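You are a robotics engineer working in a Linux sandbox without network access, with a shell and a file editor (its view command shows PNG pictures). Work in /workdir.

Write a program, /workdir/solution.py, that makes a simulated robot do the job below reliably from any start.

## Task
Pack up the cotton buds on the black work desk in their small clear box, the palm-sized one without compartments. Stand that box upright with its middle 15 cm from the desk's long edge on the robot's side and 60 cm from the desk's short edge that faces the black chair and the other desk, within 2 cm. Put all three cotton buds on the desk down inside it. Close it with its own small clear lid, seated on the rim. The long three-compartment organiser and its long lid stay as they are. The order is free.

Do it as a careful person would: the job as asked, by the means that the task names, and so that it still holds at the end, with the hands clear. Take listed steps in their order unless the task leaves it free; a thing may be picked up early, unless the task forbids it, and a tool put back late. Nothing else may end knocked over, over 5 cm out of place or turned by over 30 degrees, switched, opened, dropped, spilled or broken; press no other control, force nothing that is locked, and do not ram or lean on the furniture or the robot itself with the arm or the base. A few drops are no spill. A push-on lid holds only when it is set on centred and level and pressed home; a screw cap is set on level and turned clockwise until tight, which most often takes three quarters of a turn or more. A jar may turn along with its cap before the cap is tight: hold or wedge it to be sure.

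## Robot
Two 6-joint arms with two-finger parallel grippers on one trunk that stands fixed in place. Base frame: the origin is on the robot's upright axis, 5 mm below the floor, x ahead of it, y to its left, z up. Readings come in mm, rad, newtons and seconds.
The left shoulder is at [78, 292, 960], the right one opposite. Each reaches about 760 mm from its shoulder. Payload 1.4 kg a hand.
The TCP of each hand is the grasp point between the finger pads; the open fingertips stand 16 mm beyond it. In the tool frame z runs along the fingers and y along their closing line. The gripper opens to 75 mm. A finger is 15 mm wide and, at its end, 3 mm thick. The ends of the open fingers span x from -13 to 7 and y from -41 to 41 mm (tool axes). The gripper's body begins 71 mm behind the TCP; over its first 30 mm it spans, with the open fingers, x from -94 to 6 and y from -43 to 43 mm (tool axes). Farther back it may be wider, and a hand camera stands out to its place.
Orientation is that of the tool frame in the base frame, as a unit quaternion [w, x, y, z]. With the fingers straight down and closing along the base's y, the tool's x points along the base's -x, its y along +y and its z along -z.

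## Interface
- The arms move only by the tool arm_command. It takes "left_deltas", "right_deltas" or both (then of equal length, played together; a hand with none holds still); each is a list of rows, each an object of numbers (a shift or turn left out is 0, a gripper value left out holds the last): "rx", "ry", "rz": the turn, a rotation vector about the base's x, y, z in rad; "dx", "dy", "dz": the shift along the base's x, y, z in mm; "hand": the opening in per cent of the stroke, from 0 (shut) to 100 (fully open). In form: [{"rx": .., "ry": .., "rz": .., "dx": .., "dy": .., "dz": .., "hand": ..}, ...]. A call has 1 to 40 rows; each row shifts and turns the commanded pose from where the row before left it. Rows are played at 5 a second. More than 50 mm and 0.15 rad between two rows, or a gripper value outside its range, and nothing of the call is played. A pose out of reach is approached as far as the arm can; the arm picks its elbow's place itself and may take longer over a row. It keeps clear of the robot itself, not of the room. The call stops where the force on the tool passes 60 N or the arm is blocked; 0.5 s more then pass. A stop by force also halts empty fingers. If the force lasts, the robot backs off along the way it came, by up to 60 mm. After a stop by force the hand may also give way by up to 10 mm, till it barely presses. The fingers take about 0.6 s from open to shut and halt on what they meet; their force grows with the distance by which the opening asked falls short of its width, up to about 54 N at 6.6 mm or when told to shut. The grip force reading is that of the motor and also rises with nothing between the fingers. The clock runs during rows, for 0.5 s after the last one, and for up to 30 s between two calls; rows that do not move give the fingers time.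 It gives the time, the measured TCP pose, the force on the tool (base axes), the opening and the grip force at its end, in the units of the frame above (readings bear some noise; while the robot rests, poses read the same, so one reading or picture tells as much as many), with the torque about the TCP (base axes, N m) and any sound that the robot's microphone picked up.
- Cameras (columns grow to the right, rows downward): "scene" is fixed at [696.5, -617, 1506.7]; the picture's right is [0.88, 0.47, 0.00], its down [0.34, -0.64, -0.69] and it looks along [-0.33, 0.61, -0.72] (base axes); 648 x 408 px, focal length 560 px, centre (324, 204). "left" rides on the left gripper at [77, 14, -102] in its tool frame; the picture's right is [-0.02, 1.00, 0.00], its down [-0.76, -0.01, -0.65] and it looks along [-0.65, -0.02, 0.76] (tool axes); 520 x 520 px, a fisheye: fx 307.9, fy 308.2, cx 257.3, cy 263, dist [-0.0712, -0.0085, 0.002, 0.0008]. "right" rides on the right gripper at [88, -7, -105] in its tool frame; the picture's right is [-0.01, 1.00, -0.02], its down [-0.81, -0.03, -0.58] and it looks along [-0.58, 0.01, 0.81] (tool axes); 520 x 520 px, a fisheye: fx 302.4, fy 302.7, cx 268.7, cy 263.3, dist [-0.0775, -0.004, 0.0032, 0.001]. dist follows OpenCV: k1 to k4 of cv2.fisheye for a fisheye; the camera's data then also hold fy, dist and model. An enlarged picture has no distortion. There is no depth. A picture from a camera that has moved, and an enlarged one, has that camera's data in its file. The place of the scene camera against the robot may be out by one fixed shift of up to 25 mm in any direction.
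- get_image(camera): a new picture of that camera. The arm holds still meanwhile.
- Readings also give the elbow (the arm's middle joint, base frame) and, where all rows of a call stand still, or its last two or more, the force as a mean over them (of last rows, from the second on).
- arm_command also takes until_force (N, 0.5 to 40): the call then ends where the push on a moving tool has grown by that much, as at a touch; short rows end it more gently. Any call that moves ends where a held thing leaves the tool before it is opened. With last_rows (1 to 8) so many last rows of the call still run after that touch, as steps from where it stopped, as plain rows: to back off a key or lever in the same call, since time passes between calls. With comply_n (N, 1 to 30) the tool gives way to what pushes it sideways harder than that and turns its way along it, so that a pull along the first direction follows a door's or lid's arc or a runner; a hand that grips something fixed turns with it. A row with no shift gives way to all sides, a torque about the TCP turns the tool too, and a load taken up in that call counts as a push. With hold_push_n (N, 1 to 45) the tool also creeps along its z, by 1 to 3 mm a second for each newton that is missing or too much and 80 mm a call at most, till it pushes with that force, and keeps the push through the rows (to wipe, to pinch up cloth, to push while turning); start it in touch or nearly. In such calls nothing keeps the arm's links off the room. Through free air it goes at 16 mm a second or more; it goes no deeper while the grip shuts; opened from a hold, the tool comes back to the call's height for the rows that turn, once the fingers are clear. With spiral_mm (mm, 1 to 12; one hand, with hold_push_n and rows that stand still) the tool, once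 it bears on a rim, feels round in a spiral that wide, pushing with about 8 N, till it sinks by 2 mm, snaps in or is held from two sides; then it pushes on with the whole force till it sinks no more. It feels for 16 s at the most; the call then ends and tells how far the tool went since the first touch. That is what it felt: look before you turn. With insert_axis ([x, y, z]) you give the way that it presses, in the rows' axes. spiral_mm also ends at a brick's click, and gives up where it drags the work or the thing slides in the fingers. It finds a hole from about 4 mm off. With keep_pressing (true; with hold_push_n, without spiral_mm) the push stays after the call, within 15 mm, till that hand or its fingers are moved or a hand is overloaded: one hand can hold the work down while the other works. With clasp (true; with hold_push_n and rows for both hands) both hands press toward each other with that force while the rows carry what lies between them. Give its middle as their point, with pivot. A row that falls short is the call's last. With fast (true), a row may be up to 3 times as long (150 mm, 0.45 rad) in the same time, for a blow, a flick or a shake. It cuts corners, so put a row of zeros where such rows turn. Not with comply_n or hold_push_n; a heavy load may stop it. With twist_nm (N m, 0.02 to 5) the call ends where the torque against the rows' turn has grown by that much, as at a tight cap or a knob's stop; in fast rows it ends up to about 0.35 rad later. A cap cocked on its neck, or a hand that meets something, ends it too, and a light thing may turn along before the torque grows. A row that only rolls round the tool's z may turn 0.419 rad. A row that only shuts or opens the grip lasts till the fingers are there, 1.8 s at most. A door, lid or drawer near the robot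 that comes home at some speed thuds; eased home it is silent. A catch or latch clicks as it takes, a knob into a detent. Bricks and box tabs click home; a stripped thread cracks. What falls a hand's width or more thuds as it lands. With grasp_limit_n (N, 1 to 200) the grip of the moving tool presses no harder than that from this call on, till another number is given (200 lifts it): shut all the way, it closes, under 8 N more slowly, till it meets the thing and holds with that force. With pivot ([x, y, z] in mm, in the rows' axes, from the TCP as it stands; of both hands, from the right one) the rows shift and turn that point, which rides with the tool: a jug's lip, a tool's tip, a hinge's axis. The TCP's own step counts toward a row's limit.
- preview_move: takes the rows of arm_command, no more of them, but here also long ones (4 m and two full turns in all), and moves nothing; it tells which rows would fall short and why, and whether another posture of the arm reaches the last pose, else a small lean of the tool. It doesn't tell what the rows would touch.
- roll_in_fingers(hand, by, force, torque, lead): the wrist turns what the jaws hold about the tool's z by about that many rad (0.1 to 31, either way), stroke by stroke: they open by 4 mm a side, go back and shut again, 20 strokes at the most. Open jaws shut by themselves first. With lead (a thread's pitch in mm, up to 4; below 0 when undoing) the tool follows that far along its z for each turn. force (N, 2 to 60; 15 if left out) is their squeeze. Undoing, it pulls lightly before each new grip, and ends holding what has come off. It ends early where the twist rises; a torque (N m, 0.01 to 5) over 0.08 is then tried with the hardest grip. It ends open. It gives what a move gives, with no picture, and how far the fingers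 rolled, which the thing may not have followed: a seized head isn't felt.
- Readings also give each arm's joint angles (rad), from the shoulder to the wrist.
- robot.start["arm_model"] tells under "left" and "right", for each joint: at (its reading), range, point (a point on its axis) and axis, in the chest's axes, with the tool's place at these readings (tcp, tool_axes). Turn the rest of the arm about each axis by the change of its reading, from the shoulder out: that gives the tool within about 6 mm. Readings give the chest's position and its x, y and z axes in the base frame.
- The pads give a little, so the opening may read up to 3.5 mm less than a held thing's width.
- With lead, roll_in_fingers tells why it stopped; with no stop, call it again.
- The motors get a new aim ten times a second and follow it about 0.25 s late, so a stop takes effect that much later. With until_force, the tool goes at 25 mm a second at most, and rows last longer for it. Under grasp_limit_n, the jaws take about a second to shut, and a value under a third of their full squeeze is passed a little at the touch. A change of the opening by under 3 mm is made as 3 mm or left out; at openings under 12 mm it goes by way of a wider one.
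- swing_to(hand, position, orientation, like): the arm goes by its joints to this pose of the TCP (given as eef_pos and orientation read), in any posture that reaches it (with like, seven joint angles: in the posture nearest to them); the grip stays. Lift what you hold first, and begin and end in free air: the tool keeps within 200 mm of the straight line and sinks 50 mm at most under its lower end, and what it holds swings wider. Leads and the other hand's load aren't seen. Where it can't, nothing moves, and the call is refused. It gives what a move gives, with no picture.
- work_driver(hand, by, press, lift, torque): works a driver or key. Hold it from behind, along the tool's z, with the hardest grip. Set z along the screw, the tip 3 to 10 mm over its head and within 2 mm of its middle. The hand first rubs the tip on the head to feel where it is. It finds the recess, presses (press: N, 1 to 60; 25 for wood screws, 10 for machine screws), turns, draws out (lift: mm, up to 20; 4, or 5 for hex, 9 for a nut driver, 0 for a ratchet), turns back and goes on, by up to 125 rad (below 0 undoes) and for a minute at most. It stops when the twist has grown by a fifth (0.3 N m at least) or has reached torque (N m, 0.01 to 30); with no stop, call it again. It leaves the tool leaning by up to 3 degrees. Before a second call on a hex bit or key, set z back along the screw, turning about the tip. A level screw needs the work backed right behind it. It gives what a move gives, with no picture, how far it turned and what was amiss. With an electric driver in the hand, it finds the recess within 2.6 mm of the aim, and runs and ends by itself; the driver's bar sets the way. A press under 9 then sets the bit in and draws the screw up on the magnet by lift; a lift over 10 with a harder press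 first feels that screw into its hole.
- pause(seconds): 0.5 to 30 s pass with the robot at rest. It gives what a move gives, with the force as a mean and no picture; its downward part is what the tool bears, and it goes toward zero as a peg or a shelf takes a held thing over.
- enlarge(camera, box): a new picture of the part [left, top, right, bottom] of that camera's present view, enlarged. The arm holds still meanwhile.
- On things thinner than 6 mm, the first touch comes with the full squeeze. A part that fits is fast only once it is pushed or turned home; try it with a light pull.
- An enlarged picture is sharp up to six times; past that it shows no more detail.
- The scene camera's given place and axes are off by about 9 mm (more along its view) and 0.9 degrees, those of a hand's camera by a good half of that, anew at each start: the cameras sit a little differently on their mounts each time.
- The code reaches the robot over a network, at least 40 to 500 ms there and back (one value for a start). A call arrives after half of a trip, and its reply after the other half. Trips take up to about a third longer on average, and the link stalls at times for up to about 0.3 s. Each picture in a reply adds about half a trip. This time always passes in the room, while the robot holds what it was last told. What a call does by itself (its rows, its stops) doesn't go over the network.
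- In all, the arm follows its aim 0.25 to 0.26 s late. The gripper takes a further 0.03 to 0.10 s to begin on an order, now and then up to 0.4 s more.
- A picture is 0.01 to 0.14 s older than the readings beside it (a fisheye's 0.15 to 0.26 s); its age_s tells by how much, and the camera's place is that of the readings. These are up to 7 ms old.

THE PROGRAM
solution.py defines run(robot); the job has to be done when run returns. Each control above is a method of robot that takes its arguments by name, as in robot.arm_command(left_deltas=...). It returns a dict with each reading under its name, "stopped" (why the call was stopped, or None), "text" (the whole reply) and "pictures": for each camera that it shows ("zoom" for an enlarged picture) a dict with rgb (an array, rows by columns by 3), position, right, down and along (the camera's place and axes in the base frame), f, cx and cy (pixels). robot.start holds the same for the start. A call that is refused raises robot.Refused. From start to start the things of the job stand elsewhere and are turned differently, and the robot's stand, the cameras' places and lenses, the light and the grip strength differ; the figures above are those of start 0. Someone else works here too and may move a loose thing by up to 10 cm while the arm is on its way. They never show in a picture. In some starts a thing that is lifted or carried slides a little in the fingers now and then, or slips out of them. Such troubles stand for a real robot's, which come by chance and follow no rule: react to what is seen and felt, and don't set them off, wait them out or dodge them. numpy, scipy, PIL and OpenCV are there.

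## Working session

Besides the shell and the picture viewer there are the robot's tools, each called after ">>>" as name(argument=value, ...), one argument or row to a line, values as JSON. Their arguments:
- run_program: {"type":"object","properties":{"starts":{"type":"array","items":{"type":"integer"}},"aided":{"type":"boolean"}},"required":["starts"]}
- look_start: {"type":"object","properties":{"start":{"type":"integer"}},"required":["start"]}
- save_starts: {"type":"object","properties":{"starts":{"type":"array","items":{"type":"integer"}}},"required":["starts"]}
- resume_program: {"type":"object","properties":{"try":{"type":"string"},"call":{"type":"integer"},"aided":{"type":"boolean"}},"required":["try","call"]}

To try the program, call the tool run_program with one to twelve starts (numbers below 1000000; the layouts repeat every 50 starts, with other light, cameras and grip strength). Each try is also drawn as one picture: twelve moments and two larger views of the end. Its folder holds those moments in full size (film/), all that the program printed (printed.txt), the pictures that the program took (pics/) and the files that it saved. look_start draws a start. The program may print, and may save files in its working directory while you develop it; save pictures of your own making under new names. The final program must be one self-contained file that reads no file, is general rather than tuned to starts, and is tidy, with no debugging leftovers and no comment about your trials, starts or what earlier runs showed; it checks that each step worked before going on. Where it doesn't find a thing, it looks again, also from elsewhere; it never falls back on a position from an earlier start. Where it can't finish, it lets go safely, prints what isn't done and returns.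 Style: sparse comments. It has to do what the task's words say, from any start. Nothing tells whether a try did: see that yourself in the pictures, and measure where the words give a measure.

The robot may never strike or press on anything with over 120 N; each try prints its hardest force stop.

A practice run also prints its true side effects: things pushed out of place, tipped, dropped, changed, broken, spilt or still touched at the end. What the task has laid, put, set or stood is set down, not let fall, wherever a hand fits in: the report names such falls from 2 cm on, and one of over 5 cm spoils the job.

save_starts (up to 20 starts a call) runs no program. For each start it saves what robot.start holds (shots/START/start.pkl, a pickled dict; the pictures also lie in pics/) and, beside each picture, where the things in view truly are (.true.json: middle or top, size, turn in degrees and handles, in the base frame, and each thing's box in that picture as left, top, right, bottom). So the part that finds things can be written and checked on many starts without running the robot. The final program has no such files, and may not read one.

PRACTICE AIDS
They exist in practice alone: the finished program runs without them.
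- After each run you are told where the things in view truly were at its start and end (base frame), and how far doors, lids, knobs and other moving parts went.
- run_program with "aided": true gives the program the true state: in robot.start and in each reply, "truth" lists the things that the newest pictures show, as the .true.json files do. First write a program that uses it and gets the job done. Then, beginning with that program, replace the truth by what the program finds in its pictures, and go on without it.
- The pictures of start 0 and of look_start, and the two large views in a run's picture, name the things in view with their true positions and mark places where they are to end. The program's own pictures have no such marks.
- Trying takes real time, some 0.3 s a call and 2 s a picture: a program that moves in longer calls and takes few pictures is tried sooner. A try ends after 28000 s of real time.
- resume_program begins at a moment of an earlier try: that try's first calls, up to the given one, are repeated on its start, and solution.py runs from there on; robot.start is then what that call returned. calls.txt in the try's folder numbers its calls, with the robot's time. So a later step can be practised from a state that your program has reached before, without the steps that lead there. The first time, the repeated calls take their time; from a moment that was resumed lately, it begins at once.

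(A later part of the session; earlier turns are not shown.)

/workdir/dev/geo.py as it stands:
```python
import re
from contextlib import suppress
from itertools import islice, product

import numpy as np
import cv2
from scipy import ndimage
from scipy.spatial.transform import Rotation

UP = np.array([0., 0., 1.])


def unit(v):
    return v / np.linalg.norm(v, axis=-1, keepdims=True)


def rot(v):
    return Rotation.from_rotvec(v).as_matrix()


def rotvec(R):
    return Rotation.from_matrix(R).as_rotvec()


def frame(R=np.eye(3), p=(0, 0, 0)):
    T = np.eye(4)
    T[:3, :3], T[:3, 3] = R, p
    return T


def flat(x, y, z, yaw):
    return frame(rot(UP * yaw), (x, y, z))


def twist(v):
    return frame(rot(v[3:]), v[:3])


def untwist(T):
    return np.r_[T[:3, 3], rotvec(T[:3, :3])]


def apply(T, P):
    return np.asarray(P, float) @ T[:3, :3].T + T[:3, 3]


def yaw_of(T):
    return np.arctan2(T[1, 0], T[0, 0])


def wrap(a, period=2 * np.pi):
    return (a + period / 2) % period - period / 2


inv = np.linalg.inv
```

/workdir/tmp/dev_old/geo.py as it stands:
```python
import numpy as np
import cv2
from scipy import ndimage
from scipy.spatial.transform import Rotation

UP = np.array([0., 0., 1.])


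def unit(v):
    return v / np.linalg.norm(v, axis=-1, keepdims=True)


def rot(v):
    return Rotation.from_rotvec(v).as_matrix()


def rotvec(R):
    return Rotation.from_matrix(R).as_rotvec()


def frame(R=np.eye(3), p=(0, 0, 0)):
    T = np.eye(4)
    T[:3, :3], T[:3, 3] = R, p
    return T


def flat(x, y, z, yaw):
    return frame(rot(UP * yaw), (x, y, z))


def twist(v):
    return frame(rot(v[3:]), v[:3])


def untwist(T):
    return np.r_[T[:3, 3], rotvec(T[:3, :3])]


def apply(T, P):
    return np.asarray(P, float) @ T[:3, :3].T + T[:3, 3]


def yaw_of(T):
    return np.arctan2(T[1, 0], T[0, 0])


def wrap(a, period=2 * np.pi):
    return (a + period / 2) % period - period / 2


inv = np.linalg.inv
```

```bash
cd /workdir && cat build.sh && wc -l dev/*.py && cat dev/job.py
```

```text
#!/bin/bash
# usage: build.sh part... ; development build with the call recorder
cd /workdir/dev; cat geo.py vis.py arm.py world.py "$@" | grep -v '#dev$' | sed 's/^def run(robot)/def _run(robot)/' > ../solution.py; cat rec.py >> ../solution.py; python3 -m py_compile ../solution.py
   377 dev/arm.py
    72 dev/base.py
    19 dev/ds.py
    44 dev/e10.py
    64 dev/e11.py
    14 dev/e12.py
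    10 dev/e13.py
    54 dev/e14.py
    13 dev/e15.py
    20 dev/e16.py
    30 dev/e17.py
    28 dev/e18.py
    29 dev/e19.py
    29 dev/e2.py
    17 dev/e20.py
    26 dev/e21.py
    32 dev/e3.py
    30 dev/e4.py
    57 dev/e5.py
    44 dev/e6.py
    17 dev/e7.py
    47 dev/e8.py
    31 dev/e9.py
    55 dev/geo.py
   395 dev/job.py
    44 dev/rec.py
    13 dev/stop.py
   387 dev/vis.py
   240 dev/world.py
    32 dev/x.py
  2270 total
from world import *  #dev


SLOTS = (10., -10., 0.)
PRESS = 45.


def over(T, height, pitch):
    """Tool pose with the fingertips that high over the thing at T, closing across it, leaning toward its x."""
    R = T[:3, :3] @ rot((0, -pitch, 0)) @ DOWN
    return frame(R, apply(T, (-4, 0, height)) - R @ TIP)


class Job(World):
    def __init__(self, robot):
        super().__init__(robot)
        self.held = self.lost_at = self.worker = self.brought_to = None
        self.studied, self.nudged = [], []
        self.presses = self.nudges = self.misses = 0

    def persist(self, step, tries):
        """Repeats the step till it reports its aim as reached."""
        trouble = 'it took too many tries'
        for _ in range(tries):
            try:
                self.put_back()
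                if step():
                    return
            except Setback as setback:
                trouble = setback
                dbg('SETBACK', setback)
        raise GiveUp(trouble)

    def survey(self):
        for arm in self.arms:
            for turn in (0, 0.3, -0.3):
                arm.go(frame(rot(UP * turn) @ rot((0, -1.1, 0)) @ DOWN, (480, arm.side * 330, 1100)), 950)
                if arm.calibrate():
                    break
            arm.park()
        self.find(BOX)
        self.acquaint(self.nearest(self.place('box')[:3, 3]))
        self.measure_desk()
        self.find(LID)
        return True

    def acquaint(self, arm):
        if arm not in self.studied:
            if not self.study(arm, BOX):
                self.find(BOX)
                raise Setback('the box was moved')
            self.studied.append(arm)

    def spots(self):
        corner = self.place('corner')
        return [corner @ flat(x, y, 0, 0) for x in range(70, 215, 20) for y in range(200, 900, 20)]

    def pitch_for(self, arm, *places, pitches=(0.1, 0.2, 0.3)):
        """The least lean with which the arm can hold a box or lid at all the places, or None."""
        return next((p for p in pitches if all(arm.reaches(over(arm.facing(T), 30, p)) for T in places)), None)

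    def crowding(self, shell, start, end):
        """Cost of the other things' nearness to the shell's straight way and to its end."""
        other = LID if shell is BOX else BOX
        points = np.vstack([apply(self.place(other.name), other.footprint)]
                           + [apply(T, np.linspace(*BUD_ENDS, 5)) for T in self.buds])
        gaps = np.array([shell.gap(T, points) for T in straight(start, end, 15)])
        return 15 * max(0, 45 - gaps[-1]) + 8 * np.maximum(0, 12 - gaps).sum()

    def drag(self, P, to):
        """Slides the thing whose top is at P till that point is over to, pressing with the shut fingertips."""
        to = np.r_[to[:2], P[2]]
        for tilt, roll, arm in product(np.arange(0.1, 0.75, 0.1), ROLLS, self.arms):
            R = arm.leaning(P, tilt, roll)
            start, end = (frame(R, Q - R @ TIP) for Q in (P, to))
            if arm.reaches(start) and arm.reaches(end):
                break
        else:
            raise GiveUp('a thing lies out of reach')
        dbg('DRAG', arm.name, tilt, roll, P[:2], to[:2])
        self.move(arm, shifted(start, 10 * UP), 0, within=2)
        arm.shift(-24 * UP, 3)
        end = arm.as_read(end)
        arm.play(straight(arm.aim, shifted(end, -14 * UP), 8))
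        for _ in range(3):
            dbg('   miss', (end - arm.reading)[:3, 3], arm.force)
            arm.shift((end - arm.reading)[:3, 3] * (1, 1, 0), 4)
        arm.shift((arm.reading - arm.aim)[:3, 3] * (1, 1, 0), 6)
        arm.lift(25)
        show()

    def fetch(self, shell, arm):
        """Drags the shell to a free place where the arm can grasp it."""
        T = self.place(shell.name)
        ends = [flat(*S[:3, 3], yaw_of(T)) for S in self.spots() if 330 < arm.distance(S[:3, 3]) < 480]
        end = min(ends, key=lambda S: np.linalg.norm(S - T) + self.crowding(shell, T, S))
        hold = unit(end[:3, 3] - T[:3, 3]) * 18 + 9 * UP if shell is LID else FLOOR * UP
        self.drag(T[:3, 3] + hold, end[:3, 3] + hold)
        self.assume(shell, end)

    def close_on(self, arm, width, force):
        """Shuts the fingers on a thing that wide; where they drag on the desk, the hand eases off."""
        self.held = arm, arm.pose, min(arm.width, STROKE)
        for _ in range(3):
            arm.grip(0, force)
            if arm.width < width + 2:
                break
            dbg('EASE', arm.width)
            arm.shift(5 * UP)

    def let_go(self, arm, opening):
        arm.grip(opening)
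        self.held = None
        arm.lift(35)

    def put_back(self):
        """Sets what a hand may still hold down where it was taken up."""
        if self.held:
            arm, origin, opening = self.held
            arm.lift(max(0, origin[2, 3] + 32 - arm.pose[2, 3]))
            arm.go(shifted(origin, 6 * UP), origin[2, 3] + 40)
            arm.shift(-6 * UP, 2)
            self.let_go(arm, opening)

    def take(self, shell, arm, pitch):
        """Grasps the shell across its width and returns its pose in the tool's frame."""
        def level():
            T = arm.facing(self.place(shell.name))
            return flat(*T[:3, 3], yaw_of(T))
        self.move(arm, over(level(), 45, pitch), STROKE)
        if not self.sight(arm, shell):
            raise Setback(f'the {shell.name} was moved')
        T = level()
        arm.go(over(T, shell.size[2] + 6, pitch), within=1.2)
        arm.shift(-(shell.size[2] + 8) * UP, 2)
        self.close_on(arm, shell.size[1], 12)
        dbg('TAKE', shell.name, arm.name, pitch, arm.width, untwist(inv(T) @ arm.pose)[:3], arm.force)
        if abs(arm.width - shell.size[1] + 1) > 3:
            self.let_go(arm, STROKE)
            raise Setback(f'the fingers missed the {shell.name}')
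        return inv(arm.pose) @ T

    def bring_box(self, *users):
        """Carries the box to a free place that is handy for these arms, and within the first one's reach."""
        def cost(start, end):
            stretch = max(380, *(user.distance(end[:3, 3]) for user in users))
            return stretch + 0.3 * np.linalg.norm(end[:3, 3] - self.goal) + self.crowding(BOX, start, end)
        self.locate(BOX)
        T = self.place('box')
        arm = self.nearest(T[:3, 3])
        if not self.pitch_for(arm, T):
            self.fetch(BOX, arm)
        else:
            spots = sorted(self.spots(), key=lambda S: cost(S, S))
            spots = islice((S for S in spots if self.pitch_for(arm, T, S) and self.pitch_for(users[0], S)), 25)
            end = min(spots, key=lambda S: cost(T, S))
            dbg('BRING', arm.name, users[0].name, T[:2, 3], end[:2, 3])
            grasp = self.take(BOX, arm, self.pitch_for(arm, T, end))
            tool = shifted(arm.facing(end), 6 * UP) @ inv(grasp)
            try:
                arm.lift(12)
                arm.go(tool, step=20)
                arm.shift(-14 * UP, 2)
            finally:
                self.assume(BOX, arm.pose @ grasp)
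            self.let_go(arm, STROKE)
        show()
        self.locate(BOX)

    def bud_grasp(self, arm, bud):
        """The bud's pose as the fingers will take it and their pitch, as upright as the reach allows, or None."""
        options = product(np.arange(0.15, 0.7, 0.1), (0, .15, -.15, .3, -.3), (0, .2, -.2), (0, np.pi))
        for pitch, side, slack, end in sorted(options, key=lambda o: o[0] + 2 * abs(o[1]) + 2 * abs(o[2])):
            T = arm.facing(bud) @ flat(0, 0, 0, end + slack) @ frame(rot((side, 0, 0)))
            if arm.reaches(over(T, 15, pitch)) and arm.reaches(over(arm.facing(self.place('box')), 30, pitch)):
                return T, pitch
        return None

    def pick_bud(self, arm, bud):
        """Grasps and lifts the bud; returns its pose in the tool's frame."""
        plan = self.bud_grasp(arm, bud)
        if plan is None or self.misses and arm.distance(bud[:3, 3]) > 560:
            P, inward = bud[:3, 3] - 2 * UP, arm.near_side(bud) * bud[:3, 1]
            self.misses = 0
            self.drag(P - 14 * inward, P + 60 * inward)
            raise Setback('a bud lay out of reach')
        T, pitch = plan
        depth = 12 + 12 * pitch + 20 * abs(T[2, 1]) + 3 * (self.misses % 3)
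        self.misses += 1
        opening = 13 if BOX.gap(self.place('box'), [bud[:3, 3]]) < 22 else 22
        dbg('PICK', arm.name, pitch, np.degrees(untwist(inv(arm.facing(bud)) @ T)[3:]))
        self.move(arm, shifted(over(T, -2, pitch), 35 * UP), opening)
        seen = self.sight_bud(arm, bud, 20)
        if seen is not None:
            if abs(seen[:2, 0] @ bud[:2, 0]) < 0.99:
                raise Setback('a bud was moved')
            T = frame(T[:3, :3], seen[:3, 3])
        self.move(arm, shifted(over(T, -2, pitch), 8 * UP), within=1.5)
        arm.shift(-depth * UP, 2)
        dbg('   down', untwist(inv(over(T, -2, pitch)) @ arm.pose)[:3], arm.force)
        self.close_on(arm, 4, 16)
        arm.lift(22)
        dbg('   width', arm.width); show('cotton bud')
        return self.centre_bud(arm, inv(over(np.eye(4), -2, pitch)))

    def centre_bud(self, arm, grasp):
        """Corrects the grasp by where the held bud's near end is seen."""
        T = arm.pose @ grasp
        end = find_bud_end(arm.look(apply(T, [(-50, 0, 0), (-10, 0, 0)]), 10), T)
        dbg('   end', end)
        if end is None:
            raise Setback('the bud is not in the fingers')
        return grasp @ flat(end + BUD_LENGTH / 2 + 0.7, 0, 0, 0)

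    def approach_box(self, arm, grasp, ahead, aside, height):
        """Brings the held thing beside the box and returns the box's pose as seen from there."""
        box = arm.facing(self.place('box'))
        arm.go(box @ flat(ahead, aside * arm.near_side(box), height, 0) @ inv(grasp))
        if not self.sight(arm, BOX):
            raise Setback('the box was moved')
        return arm.facing(self.place('box'))

    def lay_bud(self, arm, grasp):
        taken = apply(inv(arm.facing(self.place('box'))), np.reshape([T[:3, 3] for T in self.packed], (-1, 3)))[:, 1]
        slot = max(SLOTS, key=lambda y: abs(taken - y).min(initial=99))
        T = self.approach_box(arm, grasp, 0, 55, 22) @ flat(-1.5, slot, 26, 0)
        grasp = self.centre_bud(arm, grasp)
        arm.go(T @ inv(grasp), arm.pose[2, 3] + 26, within=1.2)
        arm.shift(-24 * UP, 3)
        dbg('   in', untwist(inv(T) @ arm.pose @ grasp)[:3], arm.force)
        if (arm.pose @ grasp)[2, 3] > self.desk + 15:
            raise Setback('the bud did not go into the box')
        self.let_go(arm, 13)

    def fill_box(self):
        """Puts one more bud in; true once all three are seen to lie in the box."""
        sticking_out = self.count_packed(self.worker)
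        if len(self.packed) == 3:
            return True
        if not sticking_out and len(self.buds) < 3 - len(self.packed):
            self.find_buds(3 - len(self.packed), self.lost_at)
        buds = sticking_out or self.buds
        if not buds:
            raise GiveUp('a bud was not found')
        box = self.place('box')
        pairs = [(arm, k) for k, bud in enumerate(buds) for arm in self.arms
                 if arm.distance(bud[:3, 3]) < 500 or arm is self.nearest(bud[:3, 3])]
        arm, k = min(pairs, key=lambda p: p[0].distance(buds[p[1]][:3, 3]) + 999 * (not self.pitch_for(p[0], box)))
        if not self.pitch_for(arm, box):
            self.worker = None
            self.bring_box(arm, *self.arms)
            return False
        self.acquaint(arm)
        bud = buds.pop(k)
        self.worker, self.lost_at = arm, bud[:3, 3]
        if not sticking_out:
            bud = self.inspect_bud(arm, bud)
        grasp = self.pick_bud(arm, bud)
        self.misses = 0
        try:
            self.lay_bud(arm, grasp)
        finally:
            self.lost_at = arm.pose[:3, 3]
        return False

    def inspect_bud(self, arm, bud):
        for roll in ROLLS:
            if self.peer(bud[:3, 3], 220, roll, arm) and (seen := self.sight_bud(arm, bud, 35)) is not None:
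                return seen
        raise Setback('a bud was moved')

    def centre_lid(self, arm, grasp):
        """Corrects the grasp by how the lid is seen to sit between the fingers."""
        view, spread = arm.look(apply(grasp, LID.points), 12, arm.eye_mount), (6, 1, 5, .01, .06, .01)
        starts = [fit_shell(view, LID, grasp @ flat(x, 0, -2, 0), spread)[0] for x in (-7, 0, 7)]
        seen, _, score = max((fit_shell(view, LID, T, spread) for T in starts), key=lambda fit: fit[2])
        dbg('HELD', score, untwist(inv(grasp) @ seen) * (1, 1, 1, 57, 57, 57))
        if score < 0.3 or arm.width < LID.size[1] - 5:
            raise Setback('the lid is not in the fingers')
        return seen

    def set_lid_on(self, arm, grasp):
        """Lays the held lid on the rim, a little toward the arm, so that two sides of its skirt drop past the walls."""
        arm.lift(self.desk + 26 - (arm.pose @ grasp)[2, 3])
        box = self.approach_box(arm, grasp, 15, 84, 30)
        grasp = self.centre_lid(arm, grasp)
        low_sides = [arm.near_side(box) * box[:3, 1], -box[:3, 0]]
        arm.go(shifted(box, 24 * UP + 3.5 * sum(low_sides)) @ inv(grasp), arm.pose[2, 3] + 16, within=1.2)
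        arm.shift(-5 * UP, 2)
        self.assume(LID, arm.pose @ grasp)
        dbg('ON', untwist(inv(box) @ arm.pose @ grasp) * (1, 1, 1, 57, 57, 57), arm.force); rel(self, 'ON')
        return low_sides

    def nudge_lid(self, side):
        """Pushes the lid from that side till its skirt bears on the wall, which centres it.
        The push is brisk, so that the light box stays behind for that long."""
        lid = self.place('lid')
        P = np.r_[lid[:2, 3], self.desk + 11] + side * (LID.size[:2] @ abs(side @ lid[:3, :2]) / 2 + 70)
        self.nudged = [side]
        for arm, pitch in product(sorted(self.arms, key=lambda arm: arm is not self.worker), np.arange(0.1, 0.65, 0.1)):
            across = arm.facing(flat(*P, np.arctan2(side[0], -side[1])))
            R = rot(0.25 * np.cross(UP, side)) @ over(across, 0, pitch)[:3, :3]
            start = frame(R, P - R @ TIP)
            if arm.reaches(start) and arm.reaches(shifted(start, -110 * side)):
                self.move(arm, start, 0, within=2.5)
                self.assume(LID, shifted(lid, -42 * side))
                arm.play([shifted(arm.aim, -way * side) for way in (55, 110, 110)], fast=True)
                dbg('   pushed', arm.name, pitch, apply(arm.pose, TIP)[2] - self.desk)
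                arm.shift(22 * side + 8 * UP, 5)
                arm.shift(40 * UP)
                rel(self, 'NUDGE')
                return
        dbg('NUDGE unreachable')

    def press_lid(self, arm):
        lid = arm.facing(self.place('lid'))
        T = flat(*lid[:2, 3], self.desk, yaw_of(lid))
        self.move(arm, over(T, 38, self.pitch_for(arm, T) or 0.5), 30, within=2)
        arm.shift(-18 * UP, 4)
        way = [arm.aim] + arm.strained(-PRESS * UP)
        self.presses, self.nudged = self.presses + 1, []
        with suppress(Setback):
            arm.play(way + way[-1:] * 2 + way[::-1])
        dbg('PRESS', untwist(inv(T) @ arm.pose)[:3], arm.force)
        arm.lift(25)
        rel(self, 'PRESSED')

    def lay_lid(self, arm):
        """Takes the lid from where it lies and centres it on the box."""
        grasp = self.take(LID, arm, self.pitch_for(arm, self.place('lid'), self.place('box')) or 0.45)
        self.lid_lifted, self.worker, self.presses, self.nudges = True, arm, 0, 0
        low_sides = self.set_lid_on(arm, grasp)
        self.let_go(arm, STROKE)
        rel(self, 'FREE')
        for side in low_sides:
            self.nudge_lid(side)

    def cover_box(self):
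        """Takes the next step toward getting the lid off the desk and onto the box."""
        arm = self.nearest(self.place('lid')[:3, 3])
        self.locate(BOX)
        box = self.place('box')
        if not self.pitch_for(arm, box) or arm.distance(box[:3, 3]) > 440 and self.brought_to is not arm:
            self.bring_box(arm)
            self.brought_to = self.nearest(box[:3, 3])
        elif self.lid_rest[2, 3] or not self.pitch_for(arm, self.place('lid'), box):
            self.fetch(LID, arm)
        else:
            self.acquaint(arm)
            self.lay_lid(arm)

    def close_box(self):
        """Takes the next step toward a closed box; true once the lid is pressed home and seen to be seated."""
        arm = self.locate(LID, self.worker if self.lid_lifted else None)
        if self.lid_rest[2, 3] < SEATED - 3:
            self.cover_box()
            return False
        gap, low_sides = self.lie_of_lid(arm)
        if gap < 2.8 and self.presses:
            return True
        loose = [side for side in low_sides if all(side @ done < 0.7 for done in self.nudged)]
        if self.presses >= 2 or gap > 2.8 and not low_sides:
            self.assume(BOX, self.place('lid'), 5)
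            self.lay_lid(arm)
        elif loose and self.nudges < 3:
            self.nudges += 1
            self.nudge_lid(loose[0])
        else:
            self.press_lid(arm)
        return False

    def place_box(self):
        self.locate(LID)
        P = self.place('lid')[:3, 3]
        dbg('GOAL', P - self.goal, err(self, None))
        if np.linalg.norm((P - self.goal)[:2]) < 6:
            return True
        self.drag(P + LID.size[2] * UP, self.goal)
        self.assume(LID, frame(self.place('lid')[:3, :3], self.goal))
        return False


def run(robot):
    job = Job(robot)
    try:
        job.persist(job.survey, 3)
        job.persist(job.fill_box, 12)
        job.persist(job.close_box, 16)
        job.persist(job.place_box, 5)
    except GiveUp as reason:
        print('Not done:', reason)
    job.put_back()
    for arm in job.arms:
        arm.park()
    verdict(job)  #dbg
```

```bash
cd /workdir && cat dev/world.py
```

```text
from arm import *  #dev


WORK_ZONE = np.array([(240., -480.), (800., 520.)])
LOOKOUTS = [(450, -250), (450, 0), (450, 250), (620, -150), (620, 100), (600, 330)]
ROLLS = (0., 1.4, -1.4)
GOAL = (150., 600., 0.)
FLOOR, SEATED = 4., 15.


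class World:
    """What is known about the desk and the things on it, and how to look for them."""

    def __init__(self, robot):
        self.belief = Belief()
        self.belief.set('desk', 750., [15])
        self.belief.set('corner', (330, -550, 0), (100, 200, 0.1))
        self.arms = self.left, self.right = [Arm(robot, self.belief, name) for name in ('left', 'right')]
        self.scene = Scene(robot, self.belief)
        self.buds, self.packed = [], []
        self.lid_lifted, self.lid_rest = False, np.eye(4)

    @property
    def desk(self):
        return self.belief['desk'][0]

    def place(self, name):
        x, y, yaw = self.belief[name]
        return flat(x, y, self.desk, yaw) @ (self.lid_rest if name == 'lid' else np.eye(4))

    def assume(self, shell, T, doubt=30.):
        self.belief.set(shell.name, (*T[:2, 3], yaw_of(T)), (doubt, doubt, doubt / 60))

    def nearest(self, P):
        return min(self.arms, key=lambda arm: arm.distance(P))

    def move(self, arm, T, opening=None, within=None):
        """Moves an empty hand clear over all things, with the other arm out of the way."""
        (self.left if arm is self.right else self.right).park()
        far = np.linalg.norm(T[:2, 3] - arm.pose[:2, 3]) > 200
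        arm.go(T, self.desk + (130 if far else 65), opening, within)

    def peer(self, P, distance, roll=0., arm=None):
        """Brings a hand camera over P and returns its arm, or None if that is out of reach."""
        arm = arm or self.nearest(P)
        T = arm.vantage(np.array([P[0], P[1], self.desk]), distance, roll)
        if T is None:
            return None
        self.move(arm, T, STROKE)
        return arm

    def lookouts(self, near=None):
        """Yields one camera after another, each set to see a part of the desk."""
        for roll in ROLLS[:2] if near is not None else ():
            if arm := self.peer(near, 320, roll):
                yield arm
        for arm in self.arms:
            arm.park()
        yield self.scene
        for roll, P in product(ROLLS, np.array(LOOKOUTS)):
            if arm := self.peer(P, 330, roll):
                yield arm

    def chart(self, camera, z, step):
        view = camera.look()
        radius = 1000 if camera is self.scene else 330
        return Map(view, z, *np.clip([view.eye[:2] - radius, view.eye[:2] + radius], *WORK_ZONE), step)

    def take_in(self, camera, shell, view, T, info, score):
        """Corrects the belief with the pose T that was fitted in the view, unless the two disagree."""
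        floor = np.diag(np.square([.25, .25, .4, .005, .005, .003])) * max(1, 1 + 30 * (0.7 - score)) ** 2
        root = np.linalg.cholesky(inv(inv(info + 1e-6 * np.eye(6)) + floor)).T
        back = inv(T) @ view.T
        return self.belief.update(camera.states + [shell.name, 'desk'],
                                  lambda: root @ untwist(back @ inv(camera.eye()) @ self.place(shell.name)), 5)

    def sight(self, camera, shell, reach=15., view=None, unknown=False):
        """Looks for the shell within reach (mm) of its believed place and corrects the belief."""
        T = self.place(shell.name)
        view = view or camera.look(apply(T, shell.points), reach + 6)
        if view is None:
            return False
        heights = (0, SEATED + 1) if shell is LID and self.lid_lifted else (0,)
        fits = [recognise(view, shell, flat(*T[:2, 3], self.desk + h, yaw_of(T)), reach) for h in heights]
        if not any(fits):
            dbg('see', camera.name, shell.name, 'NOT')
            return False
        S, info, score = max(filter(None, fits), key=lambda fit: fit[2])
        rest = inv(flat(*S[:2, 3], self.desk, yaw_of(S))) @ S
        raised = len(heights) > 1 and rest[2, 3] > 6
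        dbg('see', camera.name, shell.name, score, (S - T)[:2, 3], untwist(rest)[2:5] * (1, 57, 57))
        if shell is LID and is_speckled(view, S):
            return False
        if (unknown or len(heights) > 1) and not raised:
            box = S if shell is BOX else (recognise(view, BOX, S, 10) or [S])[0]
            if shows_rim(view, box) != (shell is BOX):
                return False
        if shell is LID:
            self.lid_rest = rest if raised else np.eye(4)
        if raised or S[:2, 0] @ T[:2, 0] < 0 or not self.take_in(camera, shell, view, S, info, score):
            dbg('   moved', self.belief.misfit)
            self.assume(shell, S)
            if not raised and not self.take_in(camera, shell, view, S, info, score):
                self.assume(shell, T)
                return False
        dbg('   misfit', self.belief.misfit, 'err', err(self, shell))
        return True

    def inspect(self, shell, distance, reach, arm=None, unknown=False):
        """Tries to sight the shell from several sides; returns the arm that saw it, or None."""
        P = self.place(shell.name)[:3, 3]
        arms = (self.peer(P, distance, roll, arm) for roll in ROLLS)
        return next((a for a in arms if a and self.sight(a, shell, reach, unknown=unknown)), None)

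    def find(self, shell):
        """Searches the desk for the shell till a hand's camera confirms it."""
        near = self.place(shell.name)[:3, 3] if shell.name in self.belief else None
        refuted = []
        for camera in self.lookouts(near):
            for score, T in match_shell(self.chart(camera, self.desk, 2.5), shell, 4):
                dbg('cand', camera.name, shell.name, score, T[:2, 3], np.degrees(yaw_of(T)))
                if score > 0.5 and sum(np.linalg.norm(T[:2, 3] - P) < 35 for P in refuted) < 2:
                    self.assume(shell, T, 50)
                    if self.inspect(shell, 280, 55, unknown=True):
                        return
                    refuted.append(T[:2, 3])
        raise GiveUp(f'the {shell.name} was not found')

    def locate(self, shell, arm=None):
        """Takes a close look at the shell, after a search if it is gone. Returns the arm that looks at it."""
        if seer := self.inspect(shell, 190, 22, arm):
            return seer
        self.find(shell)
        if seer := self.inspect(shell, 190, 22) or self.inspect(shell, 280, 22):
            return seer
        raise Setback(f'the {shell.name} was lost from sight')

    def study(self, arm, shell):
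        """Sees the shell from several sides, which also calibrates the arm."""
        views = zip((0., 1.2, -1.2, 0.), (260, 200, 200, 170), (50, 30, 30, 15))
        return sum(bool(self.peer(self.place(shell.name)[:3, 3], distance, roll, arm)) and self.sight(arm, shell, reach)
                   for roll, distance, reach in views) >= 2

    def sight_edge(self, arm, view, axis, P, reach):
        """Takes in the desk's long (axis 0) or short (1) edge, if it shows within reach of where it is expected."""
        m = Map(view, self.desk, P[:2] - 120 - reach, P[:2] + 120 + reach, 2.)
        local = apply(inv(self.place('corner')), m.P)
        allowed = abs(local[..., axis]) < reach
        if axis:
            allowed &= abs(local[..., 0] - 120) < 110
        points = find_edge(m, axis, allowed)
        if points is None:
            dbg('no edge', axis)
            return False
        rays = (points - view.eye) @ view.T[:3, :3]

        def residual():
            eye = inv(self.place('corner')) @ arm.eye()
            d = rays @ eye[:3, :3].T
            return (eye[axis, 3] - d[:, axis] * eye[2, 3] / d[:, 2]) / 2
        ok = self.belief.update(arm.states + ['corner', 'desk'], residual, 5)
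        dbg('edge', axis, ok, self.belief.misfit, 'goal err', err(self, None))
        return ok

    def measure_desk(self):
        """Finds the desk's corner on the chair's side, then its edges abreast of the goal."""
        arm = self.right
        for y, roll in product((-470, -580, -360), ROLLS):
            P = np.array([380., y])
            if self.peer(P, 330, roll, arm):
                view = arm.look()
                if self.sight_edge(arm, view, 0, P, 130) and self.sight_edge(arm, view, 1, P, 200):
                    break
        else:
            raise GiveUp("the desk's corner was not found")
        for axis, spot in ((1, (GOAL[0], 0, 0)), (0, (0, GOAL[1] - 100, 0))):
            P = apply(self.place('corner'), spot)
            if not any(self.peer(P, 220, roll, arm) and self.sight_edge(arm, arm.look(), axis, P, 50) for roll in ROLLS):
                raise GiveUp("the desk's edges could not be measured")

    @property
    def goal(self):
        return apply(self.place('corner'), GOAL)

    def sight_bud(self, camera, T, reach):
        """Pose of the loose bud within reach (mm) of T, or None."""
        T = flat(*T[:2, 3], self.desk + 2, yaw_of(T))
        view = camera.look(apply(T, BUD_ENDS), reach + 22)
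        if view is None:
            return None
        m = Map(view, T[2, 3], T[:2, 3] - 60 - reach, T[:2, 3] + 60 + reach, 1.5)
        guesses = sorted((S for _, S in match_buds(m, 3)), key=lambda S: np.linalg.norm(S - T))
        for S in guesses + [T]:
            fit_bud.dbg = ''
            S, score = fit_bud(view, S)
            dbg('bud', camera.name, score, fit_bud.dbg, buderr(apply(S, BUD_ENDS)))
            if score > 0.3 and BOX.gap(self.place('box'), [S[:3, 3]]) > 0:
                return S
        return None

    def find_buds(self, count, near=None):
        """Searches till that many buds are known to lie outside the box."""
        def is_new(T):
            return all(np.linalg.norm((T - B)[:2, 3]) > (30 if abs(T[:2, 0] @ B[:2, 0]) > 0.95 else 12) for B in self.buds)
        for camera in self.lookouts(near):
            if camera is self.scene:
                self.sight(camera, BOX, 55)
            for score, T in match_buds(self.chart(camera, self.desk + 2, 1.5)):
                if score > 0.25 and is_new(T) and BOX.gap(self.place('box'), [T[:3, 3]]) > 0:
                    dbg('budcand', score, T[:2, 3])
                    T = self.sight_bud(camera, T, 8)
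                    if T is not None and is_new(T):
                        self.buds.append(T)
                    if len(self.buds) >= count:
                        return

    def count_packed(self, arm=None):
        """Looks into the box and notes the buds that lie down in it. Returns those that stick out."""
        arm = self.locate(BOX, arm)
        box = self.place('box')
        buds = buds_within(arm.look(apply(box, BOX.points), 4), shifted(box, (FLOOR + 2) * UP))
        inside = [np.all(abs(apply(inv(box) @ T, BUD_ENDS)[:, :2]) < BOX.size[:2] / 2 - 0.5) for T in buds]
        self.packed = [T for T, ok in zip(buds, inside) if ok]
        dbg('PACKED', inside, [untwist(inv(box) @ T)[[0, 1, 5]] for T in buds]); show('cotton bud', 'cotton bud box')
        return [T for T, ok in zip(buds, inside) if not ok]

    def lie_of_lid(self, arm):
        """How far the lid's highest corner stands above its seat, and the sides toward which it slopes down."""
        seen = []
        for roll in ROLLS:
            if self.peer(self.place('lid')[:3, 3], 190, roll, arm) and self.sight(arm, LID, 6) and self.lid_rest[2, 3]:
                lid = self.place('lid')
                heights = apply(lid, LID.footprint)[:, 2] - self.desk
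                seen.append((heights.max() - min(SEATED, heights.min() + 0.5), *lid[:3, 2]))
        if len(seen) < 2:
            raise Setback('the lid was lost from sight')
        gap, *normal = np.median(seen, axis=0)
        dbg('LIE', np.array(seen)[:, 0], np.array(normal) * 57)
        sides = [rot(UP * (yaw_of(lid) + k * np.pi / 2))[:, 0] for k in (1, 3, 0, 2)]
        return gap, [side for side in sides if side @ normal > 0.03]
```

```bash
cd /workdir && cat dev/geo.py dev/arm.py
```

```text
import re
from contextlib import suppress
from itertools import islice, product

import numpy as np
import cv2
from scipy import ndimage
from scipy.spatial.transform import Rotation

UP = np.array([0., 0., 1.])


def unit(v):
    return v / np.linalg.norm(v, axis=-1, keepdims=True)


def rot(v):
    return Rotation.from_rotvec(v).as_matrix()


def rotvec(R):
    return Rotation.from_matrix(R).as_rotvec()


def frame(R=np.eye(3), p=(0, 0, 0)):
    T = np.eye(4)
    T[:3, :3], T[:3, 3] = R, p
    return T


def flat(x, y, z, yaw):
    return frame(rot(UP * yaw), (x, y, z))


def twist(v):
    return frame(rot(v[3:]), v[:3])


def untwist(T):
    return np.r_[T[:3, 3], rotvec(T[:3, :3])]


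def apply(T, P):
    return np.asarray(P, float) @ T[:3, :3].T + T[:3, 3]


def yaw_of(T):
    return np.arctan2(T[1, 0], T[0, 0])


def wrap(a, period=2 * np.pi):
    return (a + period / 2) % period - period / 2


inv = np.linalg.inv
from vis import *  #dev


JOINTS = [0, 1, 3, 4, 5, 6]
DOWN = np.diag([-1., 1., -1.])
STROKE = 75.
TIP = np.array([6., 0., 16.])
CLEAR_RAY = np.array([-0.26, 0., 0.966])


class Setback(Exception):
    """A step went wrong; the job may go on after a fresh look."""


class GiveUp(Exception):
    """The job cannot go on."""


class Belief:
    """Kalman filter over the robot's calibration errors and the places of things."""

    def __init__(self):
        self.x, self.cov, self.slots = np.zeros(0), np.zeros((0, 0)), {}

    def __getitem__(self, name):
        return self.x[self.slots[name]]

    def __contains__(self, name):
        return name in self.slots

    def set(self, name, mean, sigma):
        if name not in self.slots:
            n = len(sigma)
            self.slots[name] = np.arange(n) + len(self.x)
            self.x, self.cov = np.pad(self.x, (0, n)), np.pad(self.cov, (0, n))
        self.fade(name, 0., sigma)
        self.x[self.slots[name]] = mean

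    def fade(self, name, keep, sigma):
        k = self.slots[name]
        self.x[k] *= keep
        self.cov[k] *= keep
        self.cov[:, k] *= keep
        self.cov[k, k] += (1 - keep ** 2) * np.square(sigma)

    def update(self, names, residual, gate=np.inf):
        """Takes in residual() = 0, given in standard deviations, unless it is over gate of them off."""
        k = np.concatenate([self.slots[n] for n in names])
        prior = self.x.copy()
        for _ in range(3):
            r = residual()
            H = np.zeros((len(r), len(prior)))
            for i in k:
                self.x[i] += 1e-5
                H[:, i] = (residual() - r) / 1e-5
                self.x[i] -= 1e-5
            surprise = -r - H @ (prior - self.x)
            weight = inv(H @ self.cov @ H.T + np.eye(len(r)))
            gain = self.cov @ H.T @ weight
            self.x = prior + gain @ surprise
        self.misfit = np.sqrt(surprise @ weight @ surprise)
        if self.misfit > gate:
            self.x = prior
            return False
        rest = np.eye(len(prior)) - gain @ H
        self.cov = rest @ self.cov @ rest.T + gain @ gain.T
        return True


class Chain:
    """Kinematics of one arm, in the frame of its readings."""

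    def __init__(self, model, chest):
        self.model, self.chest = model, frame(p=chest)
        self.at = np.array(model['at'])[JOINTS]
        self.low, self.high = np.array(model['range'])[JOINTS].T
        self.side = -np.sign(model['axis'][0][2])
        _, points, tool = self.joints(np.array([0, 0, 1, 1, 1, 0]) * np.pi / 2)
        self.base, self.shoulder = points[0, :2], points[1] - np.r_[points[0, :2], 0]
        self.upper, fore = points[2, 2] - points[1, 2], points[3] - points[2]
        self.fore, self.crook = np.linalg.norm(fore), np.arctan2(fore[2], fore[0])
        self.drop = points[3, 2] - points[4, 2]
        self.wrist = apply(inv(tool), np.r_[points[3, :2], points[4, 2]])
        self.low[2] = self.crook + 0.15

    def joints(self, q):
        T, axes, points = self.chest, [], []
        for j, turn in zip(JOINTS, q - self.at):
            axis, point = unit(np.array(self.model['axis'][j])), np.array(self.model['point'][j])
            axes.append(T[:3, :3] @ axis)
            points.append(apply(T, point))
            R = rot(axis * turn)
            T = T @ frame(R, point - R @ point)
        return np.array(axes), np.array(points), T @ frame(np.array(self.model['tool_axes']).T, self.model['tcp'])

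    def forward(self, q):
        return self.joints(q)[2]

    def solve(self, T):
        """Joint angles for a tool pose, and how far (mm) the arm could still stretch there."""
        w = apply(T, self.wrist)
        bearing = np.arctan2(*(w[:2] - self.base)[::-1])
        R = rot(UP * -bearing) @ T[:3, :3]
        pitch, swing = np.arctan2(R[0, 2], R[2, 2]) % (2 * np.pi), np.arcsin(np.clip(R[1, 2], -1, 1))
        rolled = (rot((0, pitch - np.pi, 0)) @ rot((swing, 0, 0)) @ DOWN).T @ R
        r = np.linalg.norm(w[:2] - self.base) - self.shoulder[0] - self.drop * np.sin(pitch)
        z = w[2] - self.shoulder[2] - self.drop * np.cos(pitch)
        a, b = self.upper, self.fore
        bend = np.arccos(np.clip((r * r + z * z - a * a - b * b) / (2 * a * b), -1, 1))
        lean = np.arctan2(r, z) - np.arctan2(b * np.sin(bend), a + b * np.cos(bend))
        q = np.array([-self.side * bearing, lean, bend + self.crook, pitch - lean - bend - self.crook,
                      np.pi / 2 + self.side * swing, -self.side * yaw_of(rolled)])
        return q, a + b - np.hypot(r, z)

    def reaches(self, T, spare=8., margin=0.08):
        q, slack = self.solve(T)
        return slack >= spare and np.all((q > self.low + margin) & (q < self.high - margin))

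    def error_modes(self, q):
        """Tool shifts and turns due to joint offsets, sag under weight and a misplaced base."""
        axes, points, tool = self.joints(q)
        tcp, eye = tool[:3, 3], np.eye(3)
        by_joint = np.c_[np.cross(axes, tcp - points), axes].T
        loads = [(1.2, points[1:3].mean(axis=0)), (1.0, points[2:4].mean(axis=0)),
                 (1.4, apply(tool, (-40, 0, -130)))]
        torque = [sum(kg * np.cross(c - points[j], -0.01 * UP) @ axes[j] for kg, c in loads[j - 1:]) for j in (1, 2, 3)]
        tilt = np.c_[np.cross(eye[:2], tcp - points[0]), eye[:2]].T
        return np.hstack([by_joint, by_joint[:, 1:4] * torque, np.eye(6)[:, :3], tilt])


class Camera:
    """A camera whose true pose, eye(), depends on the belief's states."""

    def __init__(self, robot, belief, name):
        self.robot, self.belief, self.name = robot, belief, name
        self.lens = robot.start['pictures'][name]

    def look(self, points=None, margin=0., eye=None):
        """The whole picture, or an enlarged one of the points (None if they are out of sight)."""
        eye = self.eye() if eye is None else eye
        if points is None:
            return View(self.robot.get_image(camera=self.name)['pictures'][self.name], eye)
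        whole = View(self.lens, eye)
        uv, pad = whole.project(points), margin / whole.pixel_mm(np.mean(points, axis=0))
        box = np.clip([uv.min(axis=0) - pad, uv.max(axis=0) + pad], 0, whole.grey.shape[::-1]).astype(int)
        if np.min(box[1] - box[0]) < 12:
            return None
        view = View(self.robot.enlarge(camera=self.name, box=box.ravel().tolist())['pictures']['zoom'], eye)
        VIEWS.append((len(LOG) - 1, view))  #dbg
        return view


class Scene(Camera):
    def __init__(self, robot, belief):
        super().__init__(robot, belief, 'scene')
        self.given, self.states = camera_frame(self.lens), ['scene']
        belief.set('scene', 0., [15, 15, 20, .015, .015, .015])

    def eye(self):
        return self.given @ twist(self.belief['scene'])


def shifted(T, shift, turn=(0, 0, 0)):
    return frame(rot(turn) @ T[:3, :3], T[:3, 3] + shift)


def difference(A, B):
    return np.r_[A[:3, 3] - B[:3, 3], rotvec(A[:3, :3] @ B[:3, :3].T)]


def straight(start, end, step=25.):
    d = difference(end, start)
    n = int(max(np.linalg.norm(d[:3]) / step, np.linalg.norm(d[3:]) / 0.12)) + 1
    return [shifted(start, d[:3] * k / n, d[3:] * k / n) for k in range(1, n + 1)]


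def command(robot, rows, **options):
    """Plays the rows of one arm or of both."""
    reply = robot.arm_command(**{arm.name + '_deltas': rows[arm] for arm in rows}, **options)
    short = max(map(float, re.findall(r'short by ([\d.]+) mm', reply['text'])), default=0)
    trouble = reply['stopped'] or short > 5 and 'a pose was out of reach'
    for arm in rows:
        arm.note(reply)
        if trouble:
            arm.aim = arm.reading
    if trouble:
        raise Setback(trouble)


class Arm(Camera):
    """One arm with its camera. Poses are true ones unless they are called readings or aims."""

    MODE_SIGMA = [.015, .04, .03, .04, .03, .04, .003, .005, .02, 8, 8, 8, .01, .01]
    LOCAL_SIGMA = [1.5, 1.5, 1., .004, .004, .004]
    MOUNT_SIGMA = [4, 4, 10, .008, .008, .008]
    STIFFNESS = np.array([80, 80, 80, 20, 15, 15]) * 1e3
    LEAD = np.array([.03, 0, 0, 0, .04, .04])

    def __init__(self, robot, belief, name):
        super().__init__(robot, belief, name)
        self.chain = Chain(robot.start['arm_model'][name], robot.start['chest position'])
        self.side = self.chain.side
        self.states = [name + ' ' + s for s in ('modes', 'local', 'mount')]
        for state, sigma in zip(self.states, (self.MODE_SIGMA, self.LOCAL_SIGMA, self.MOUNT_SIGMA)):
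            belief.set(state, 0., sigma)
        self.note(robot.start)
        self.aim, self.seen_at, self.parked = self.reading, self.q, False
        self.mount = inv(self.reading) @ camera_frame(self.lens)
        for x, y in ((380, 300), (380, 0), (480, 200)):
            modes = self.chain.error_modes(self.chain.solve(frame(DOWN, (x, self.side * y, 800)))[0])
            belief.update(self.states[:1], lambda: modes[:3] @ belief[self.states[0]] / (8, 8, 4))

    def note(self, reply):
        w, x, y, z = reply[self.name + '_orientation']
        self.reading = frame(Rotation.from_quat([x, y, z, w]).as_matrix(), reply[self.name + '_eef_pos'])
        self.q = self.chain.solve(self.reading)[0]
        self.modes = self.chain.error_modes(self.q)
        self.width = reply[self.name + '_grip_width']
        self.force = np.array(reply[self.name + '_contact_force'])

    def corrected(self, reading, modes):
        e = modes @ self.belief[self.states[0]] + self.belief[self.states[1]]
        return shifted(reading, e[:3], e[3:])

    def as_read(self, T):
        reading = T
        for _ in range(3):
            modes = self.chain.error_modes(self.chain.solve(reading)[0])
            reading = T @ inv(self.corrected(reading, modes)) @ reading
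        return reading

    @property
    def pose(self):
        return self.corrected(self.reading, self.modes)

    @property
    def eye_mount(self):
        return self.mount @ twist(self.belief[self.states[2]])

    def eye(self):
        return self.pose @ self.eye_mount

    def look(self, *args, **kwargs):
        # What the error model leaves over holds only near the posture in which it was seen.
        moved = np.linalg.norm((self.q - self.seen_at) / (1, 1, 1, 1, 1, 2))
        self.belief.fade(self.states[1], np.exp(-moved / 1.5), self.LOCAL_SIGMA)
        self.seen_at = self.q
        return super().look(*args, **kwargs)

    def reaches(self, T, spare=12.):
        return self.chain.reaches(self.as_read(T), spare)

    def distance(self, P):
        return np.linalg.norm(P[:2] - self.chain.base)

    def bearing(self, P):
        return np.arctan2(*(P[:2] - self.chain.base)[::-1])

    def facing(self, T):
        """The same thing's pose with its x leading away from this arm."""
        return T @ flat(0, 0, 0, np.pi * (T[:2, 0] @ (T[:2, 3] - self.chain.base) < 0))

    def near_side(self, T):
        """1 if the y of the thing at T leads toward this arm, else -1."""
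        return np.sign(T[:2, 1] @ (self.chain.base - T[:2, 3]))

    def leaning(self, P, tilt, roll):
        return rot(UP * self.bearing(P)) @ rot((0, -tilt, 0)) @ rot(UP * roll) @ DOWN

    def vantage(self, P, distance, roll):
        """Pose from which the camera sees P from about that far, as steeply as the reach allows."""
        for tilt, scale in product(np.arange(0, 0.95, 0.1), (1, 0.85, 1.2)):
            R = self.leaning(P, tilt, roll)
            T = frame(R, P - R @ (scale * distance * CLEAR_RAY + self.mount[:3, 3]))
            if apply(T, [(6, -41, 16), (6, 41, 16)])[:, 2].min() > P[2] + 35 and self.reaches(T):
                return T
        return None

    def rows(self, aims):
        self.parked = False
        for T in aims:
            step = difference(T, self.aim)
            self.aim = shifted(self.aim, step[:3], step[3:])
            yield dict(zip(('dx', 'dy', 'dz', 'rx', 'ry', 'rz'), step.tolist()))

    def play(self, aims, opening=None, **options):
        for i in range(0, len(aims), 40):
            rows = list(self.rows(aims[i:i + 40]))
            if opening is not None:
                rows[0]['hand'] = float(100 * opening / STROKE)
            command(self.robot, {self: rows}, **options)

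    def grip(self, opening, force=200):
        self.play([self.aim] * 4, opening, grasp_limit_n=force)

    def shift(self, by, step=10.):
        way = straight(self.aim, self.eased(shifted(self.aim, by)), step)
        self.play(way + way[-1:])

    def lift(self, height):
        """Rises after a way down. The first step only takes up the joints' friction, which would draw the hand in."""
        slack = 6 * np.r_[unit(self.aim[:2, 3] - self.chain.base), 0] + 15 * UP
        start = self.eased(shifted(self.aim, slack + UP * max(0, self.reading[2, 3] - self.aim[2, 3])))
        way = straight(self.aim, start, 12) + straight(start, self.eased(shifted(start, height * UP)), 10)
        r0 = self.reading  #dbg
        self.play(way + way[-1:])
        dbg('   lift', height, rot(-UP * self.bearing(r0[:3, 3])) @ (self.reading - r0)[:3, 3], np.degrees(rot(-UP * self.bearing(r0[:3, 3])) @ difference(self.reading, r0)[3:]))

    def strained(self, force, steps=8):
        """Aims that bend the soft joints till the fingertips, where they stand, push with that much more force."""
        axes, points, _ = self.chain.joints(self.q)
        bend = np.sum(axes * np.cross(apply(self.reading, TIP) - points, force), axis=1) / self.STIFFNESS
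        q = self.chain.solve(self.aim)[0]
        return [self.chain.forward(q + bend * (k + 1) / steps) for k in range(steps)]

    def eased(self, aim):
        """The aim, drawn in as far as the arm needs."""
        inward = np.r_[unit(self.chain.base - aim[:2, 3]), 0]
        options = (shifted(aim, inward * d) for d in range(0, 120, 3))
        return next((T for T in options if self.chain.reaches(shifted(T, 10 * UP), 2, 0.02)), aim)

    def curved(self, start, end, step=35.):
        """Way by the joints, at heights that run evenly from start to end."""
        a, b = self.chain.solve(start)[0], self.chain.solve(end)[0]
        n = int(max(np.linalg.norm(end[:3, 3] - start[:3, 3]) / step, np.abs(b - a).max() / 0.13)) + 1
        while True:
            way = [self.chain.forward(a + (b - a) * k / n) for k in range(1, n)] + [end.copy()]
            for k, T in enumerate(way, 1):
                T[2, 3] = start[2, 3] + (end[2, 3] - start[2, 3]) * k / n
            steps = np.array([difference(B, A) for A, B in zip([start] + way, way)])
            if np.all(np.linalg.norm(steps.reshape(-1, 2, 3), axis=2) < (1.2 * step, 0.14)):
                return way
            if n > 200:
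                raise Setback('no way was found')
            n += 1 + n // 5

    def go(self, T, level=0., opening=None, within=None, step=35.):
        """Goes to T, travelling no lower than level. Every joint arrives from the same side each time,
        so that friction and play repeat; with within (mm), the arrival is repeated till it is that close."""
        goal = self.as_read(T)
        level += goal[2, 3] - T[2, 3]
        above = self.eased(shifted(goal, UP * max(20, level - goal[2, 3])))
        lead = self.chain.forward(self.chain.solve(above)[0] + self.LEAD)
        for _ in range(6 if within else 1):
            risen = self.eased(shifted(self.aim, UP * max(0, level - self.aim[2, 3])))
            way = straight(self.aim, risen, step) + self.curved(risen, lead, step) + [lead]
            way += straight(lead, above, 8) + [above] + straight(above, shifted(goal, UP * 8), step)
            self.play(way + straight(way[-1], goal, 3) + [goal], opening)
            self.aim = self.reading
            error = np.linalg.norm(difference(goal, self.reading) * (1, 1, .3, 20, 20, 40))
            dbg('go', difference(goal, self.reading)[:3], error)
            if not within or error < within:
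                return
        if error > within + 3:
            raise Setback('the hand did not get to its place')

    def park(self):
        if not self.parked:
            self.go(frame(rot((0, -0.15, 0)) @ DOWN, (280, self.side * 450, 990)), 890, STROKE)
            self.parked = True

    def calibrate(self):
        """Finds where the camera sits on its bracket, from the fingertips that it sees."""
        seen = 0
        for opening, sides in ((STROKE, (-1, 1)), (0, (0,))):
            self.grip(opening)
            for side in sides:
                tip = TIP + (0, side * (self.width / 2 + 1), 0)
                view = self.look([tip - 8 * UP], 22, self.eye_mount)
                pixel = find_tip(view, tip)

                def residual():
                    view.T = self.eye_mount
                    return (view.project(tip) - pixel) * view.pixel_mm(tip) / 0.25
                seen += pixel is not None and self.belief.update(self.states[2:], residual, 4.5)
                dbg('tip', self.belief.misfit, self.belief[self.states[2]])
        return seen == 3
```

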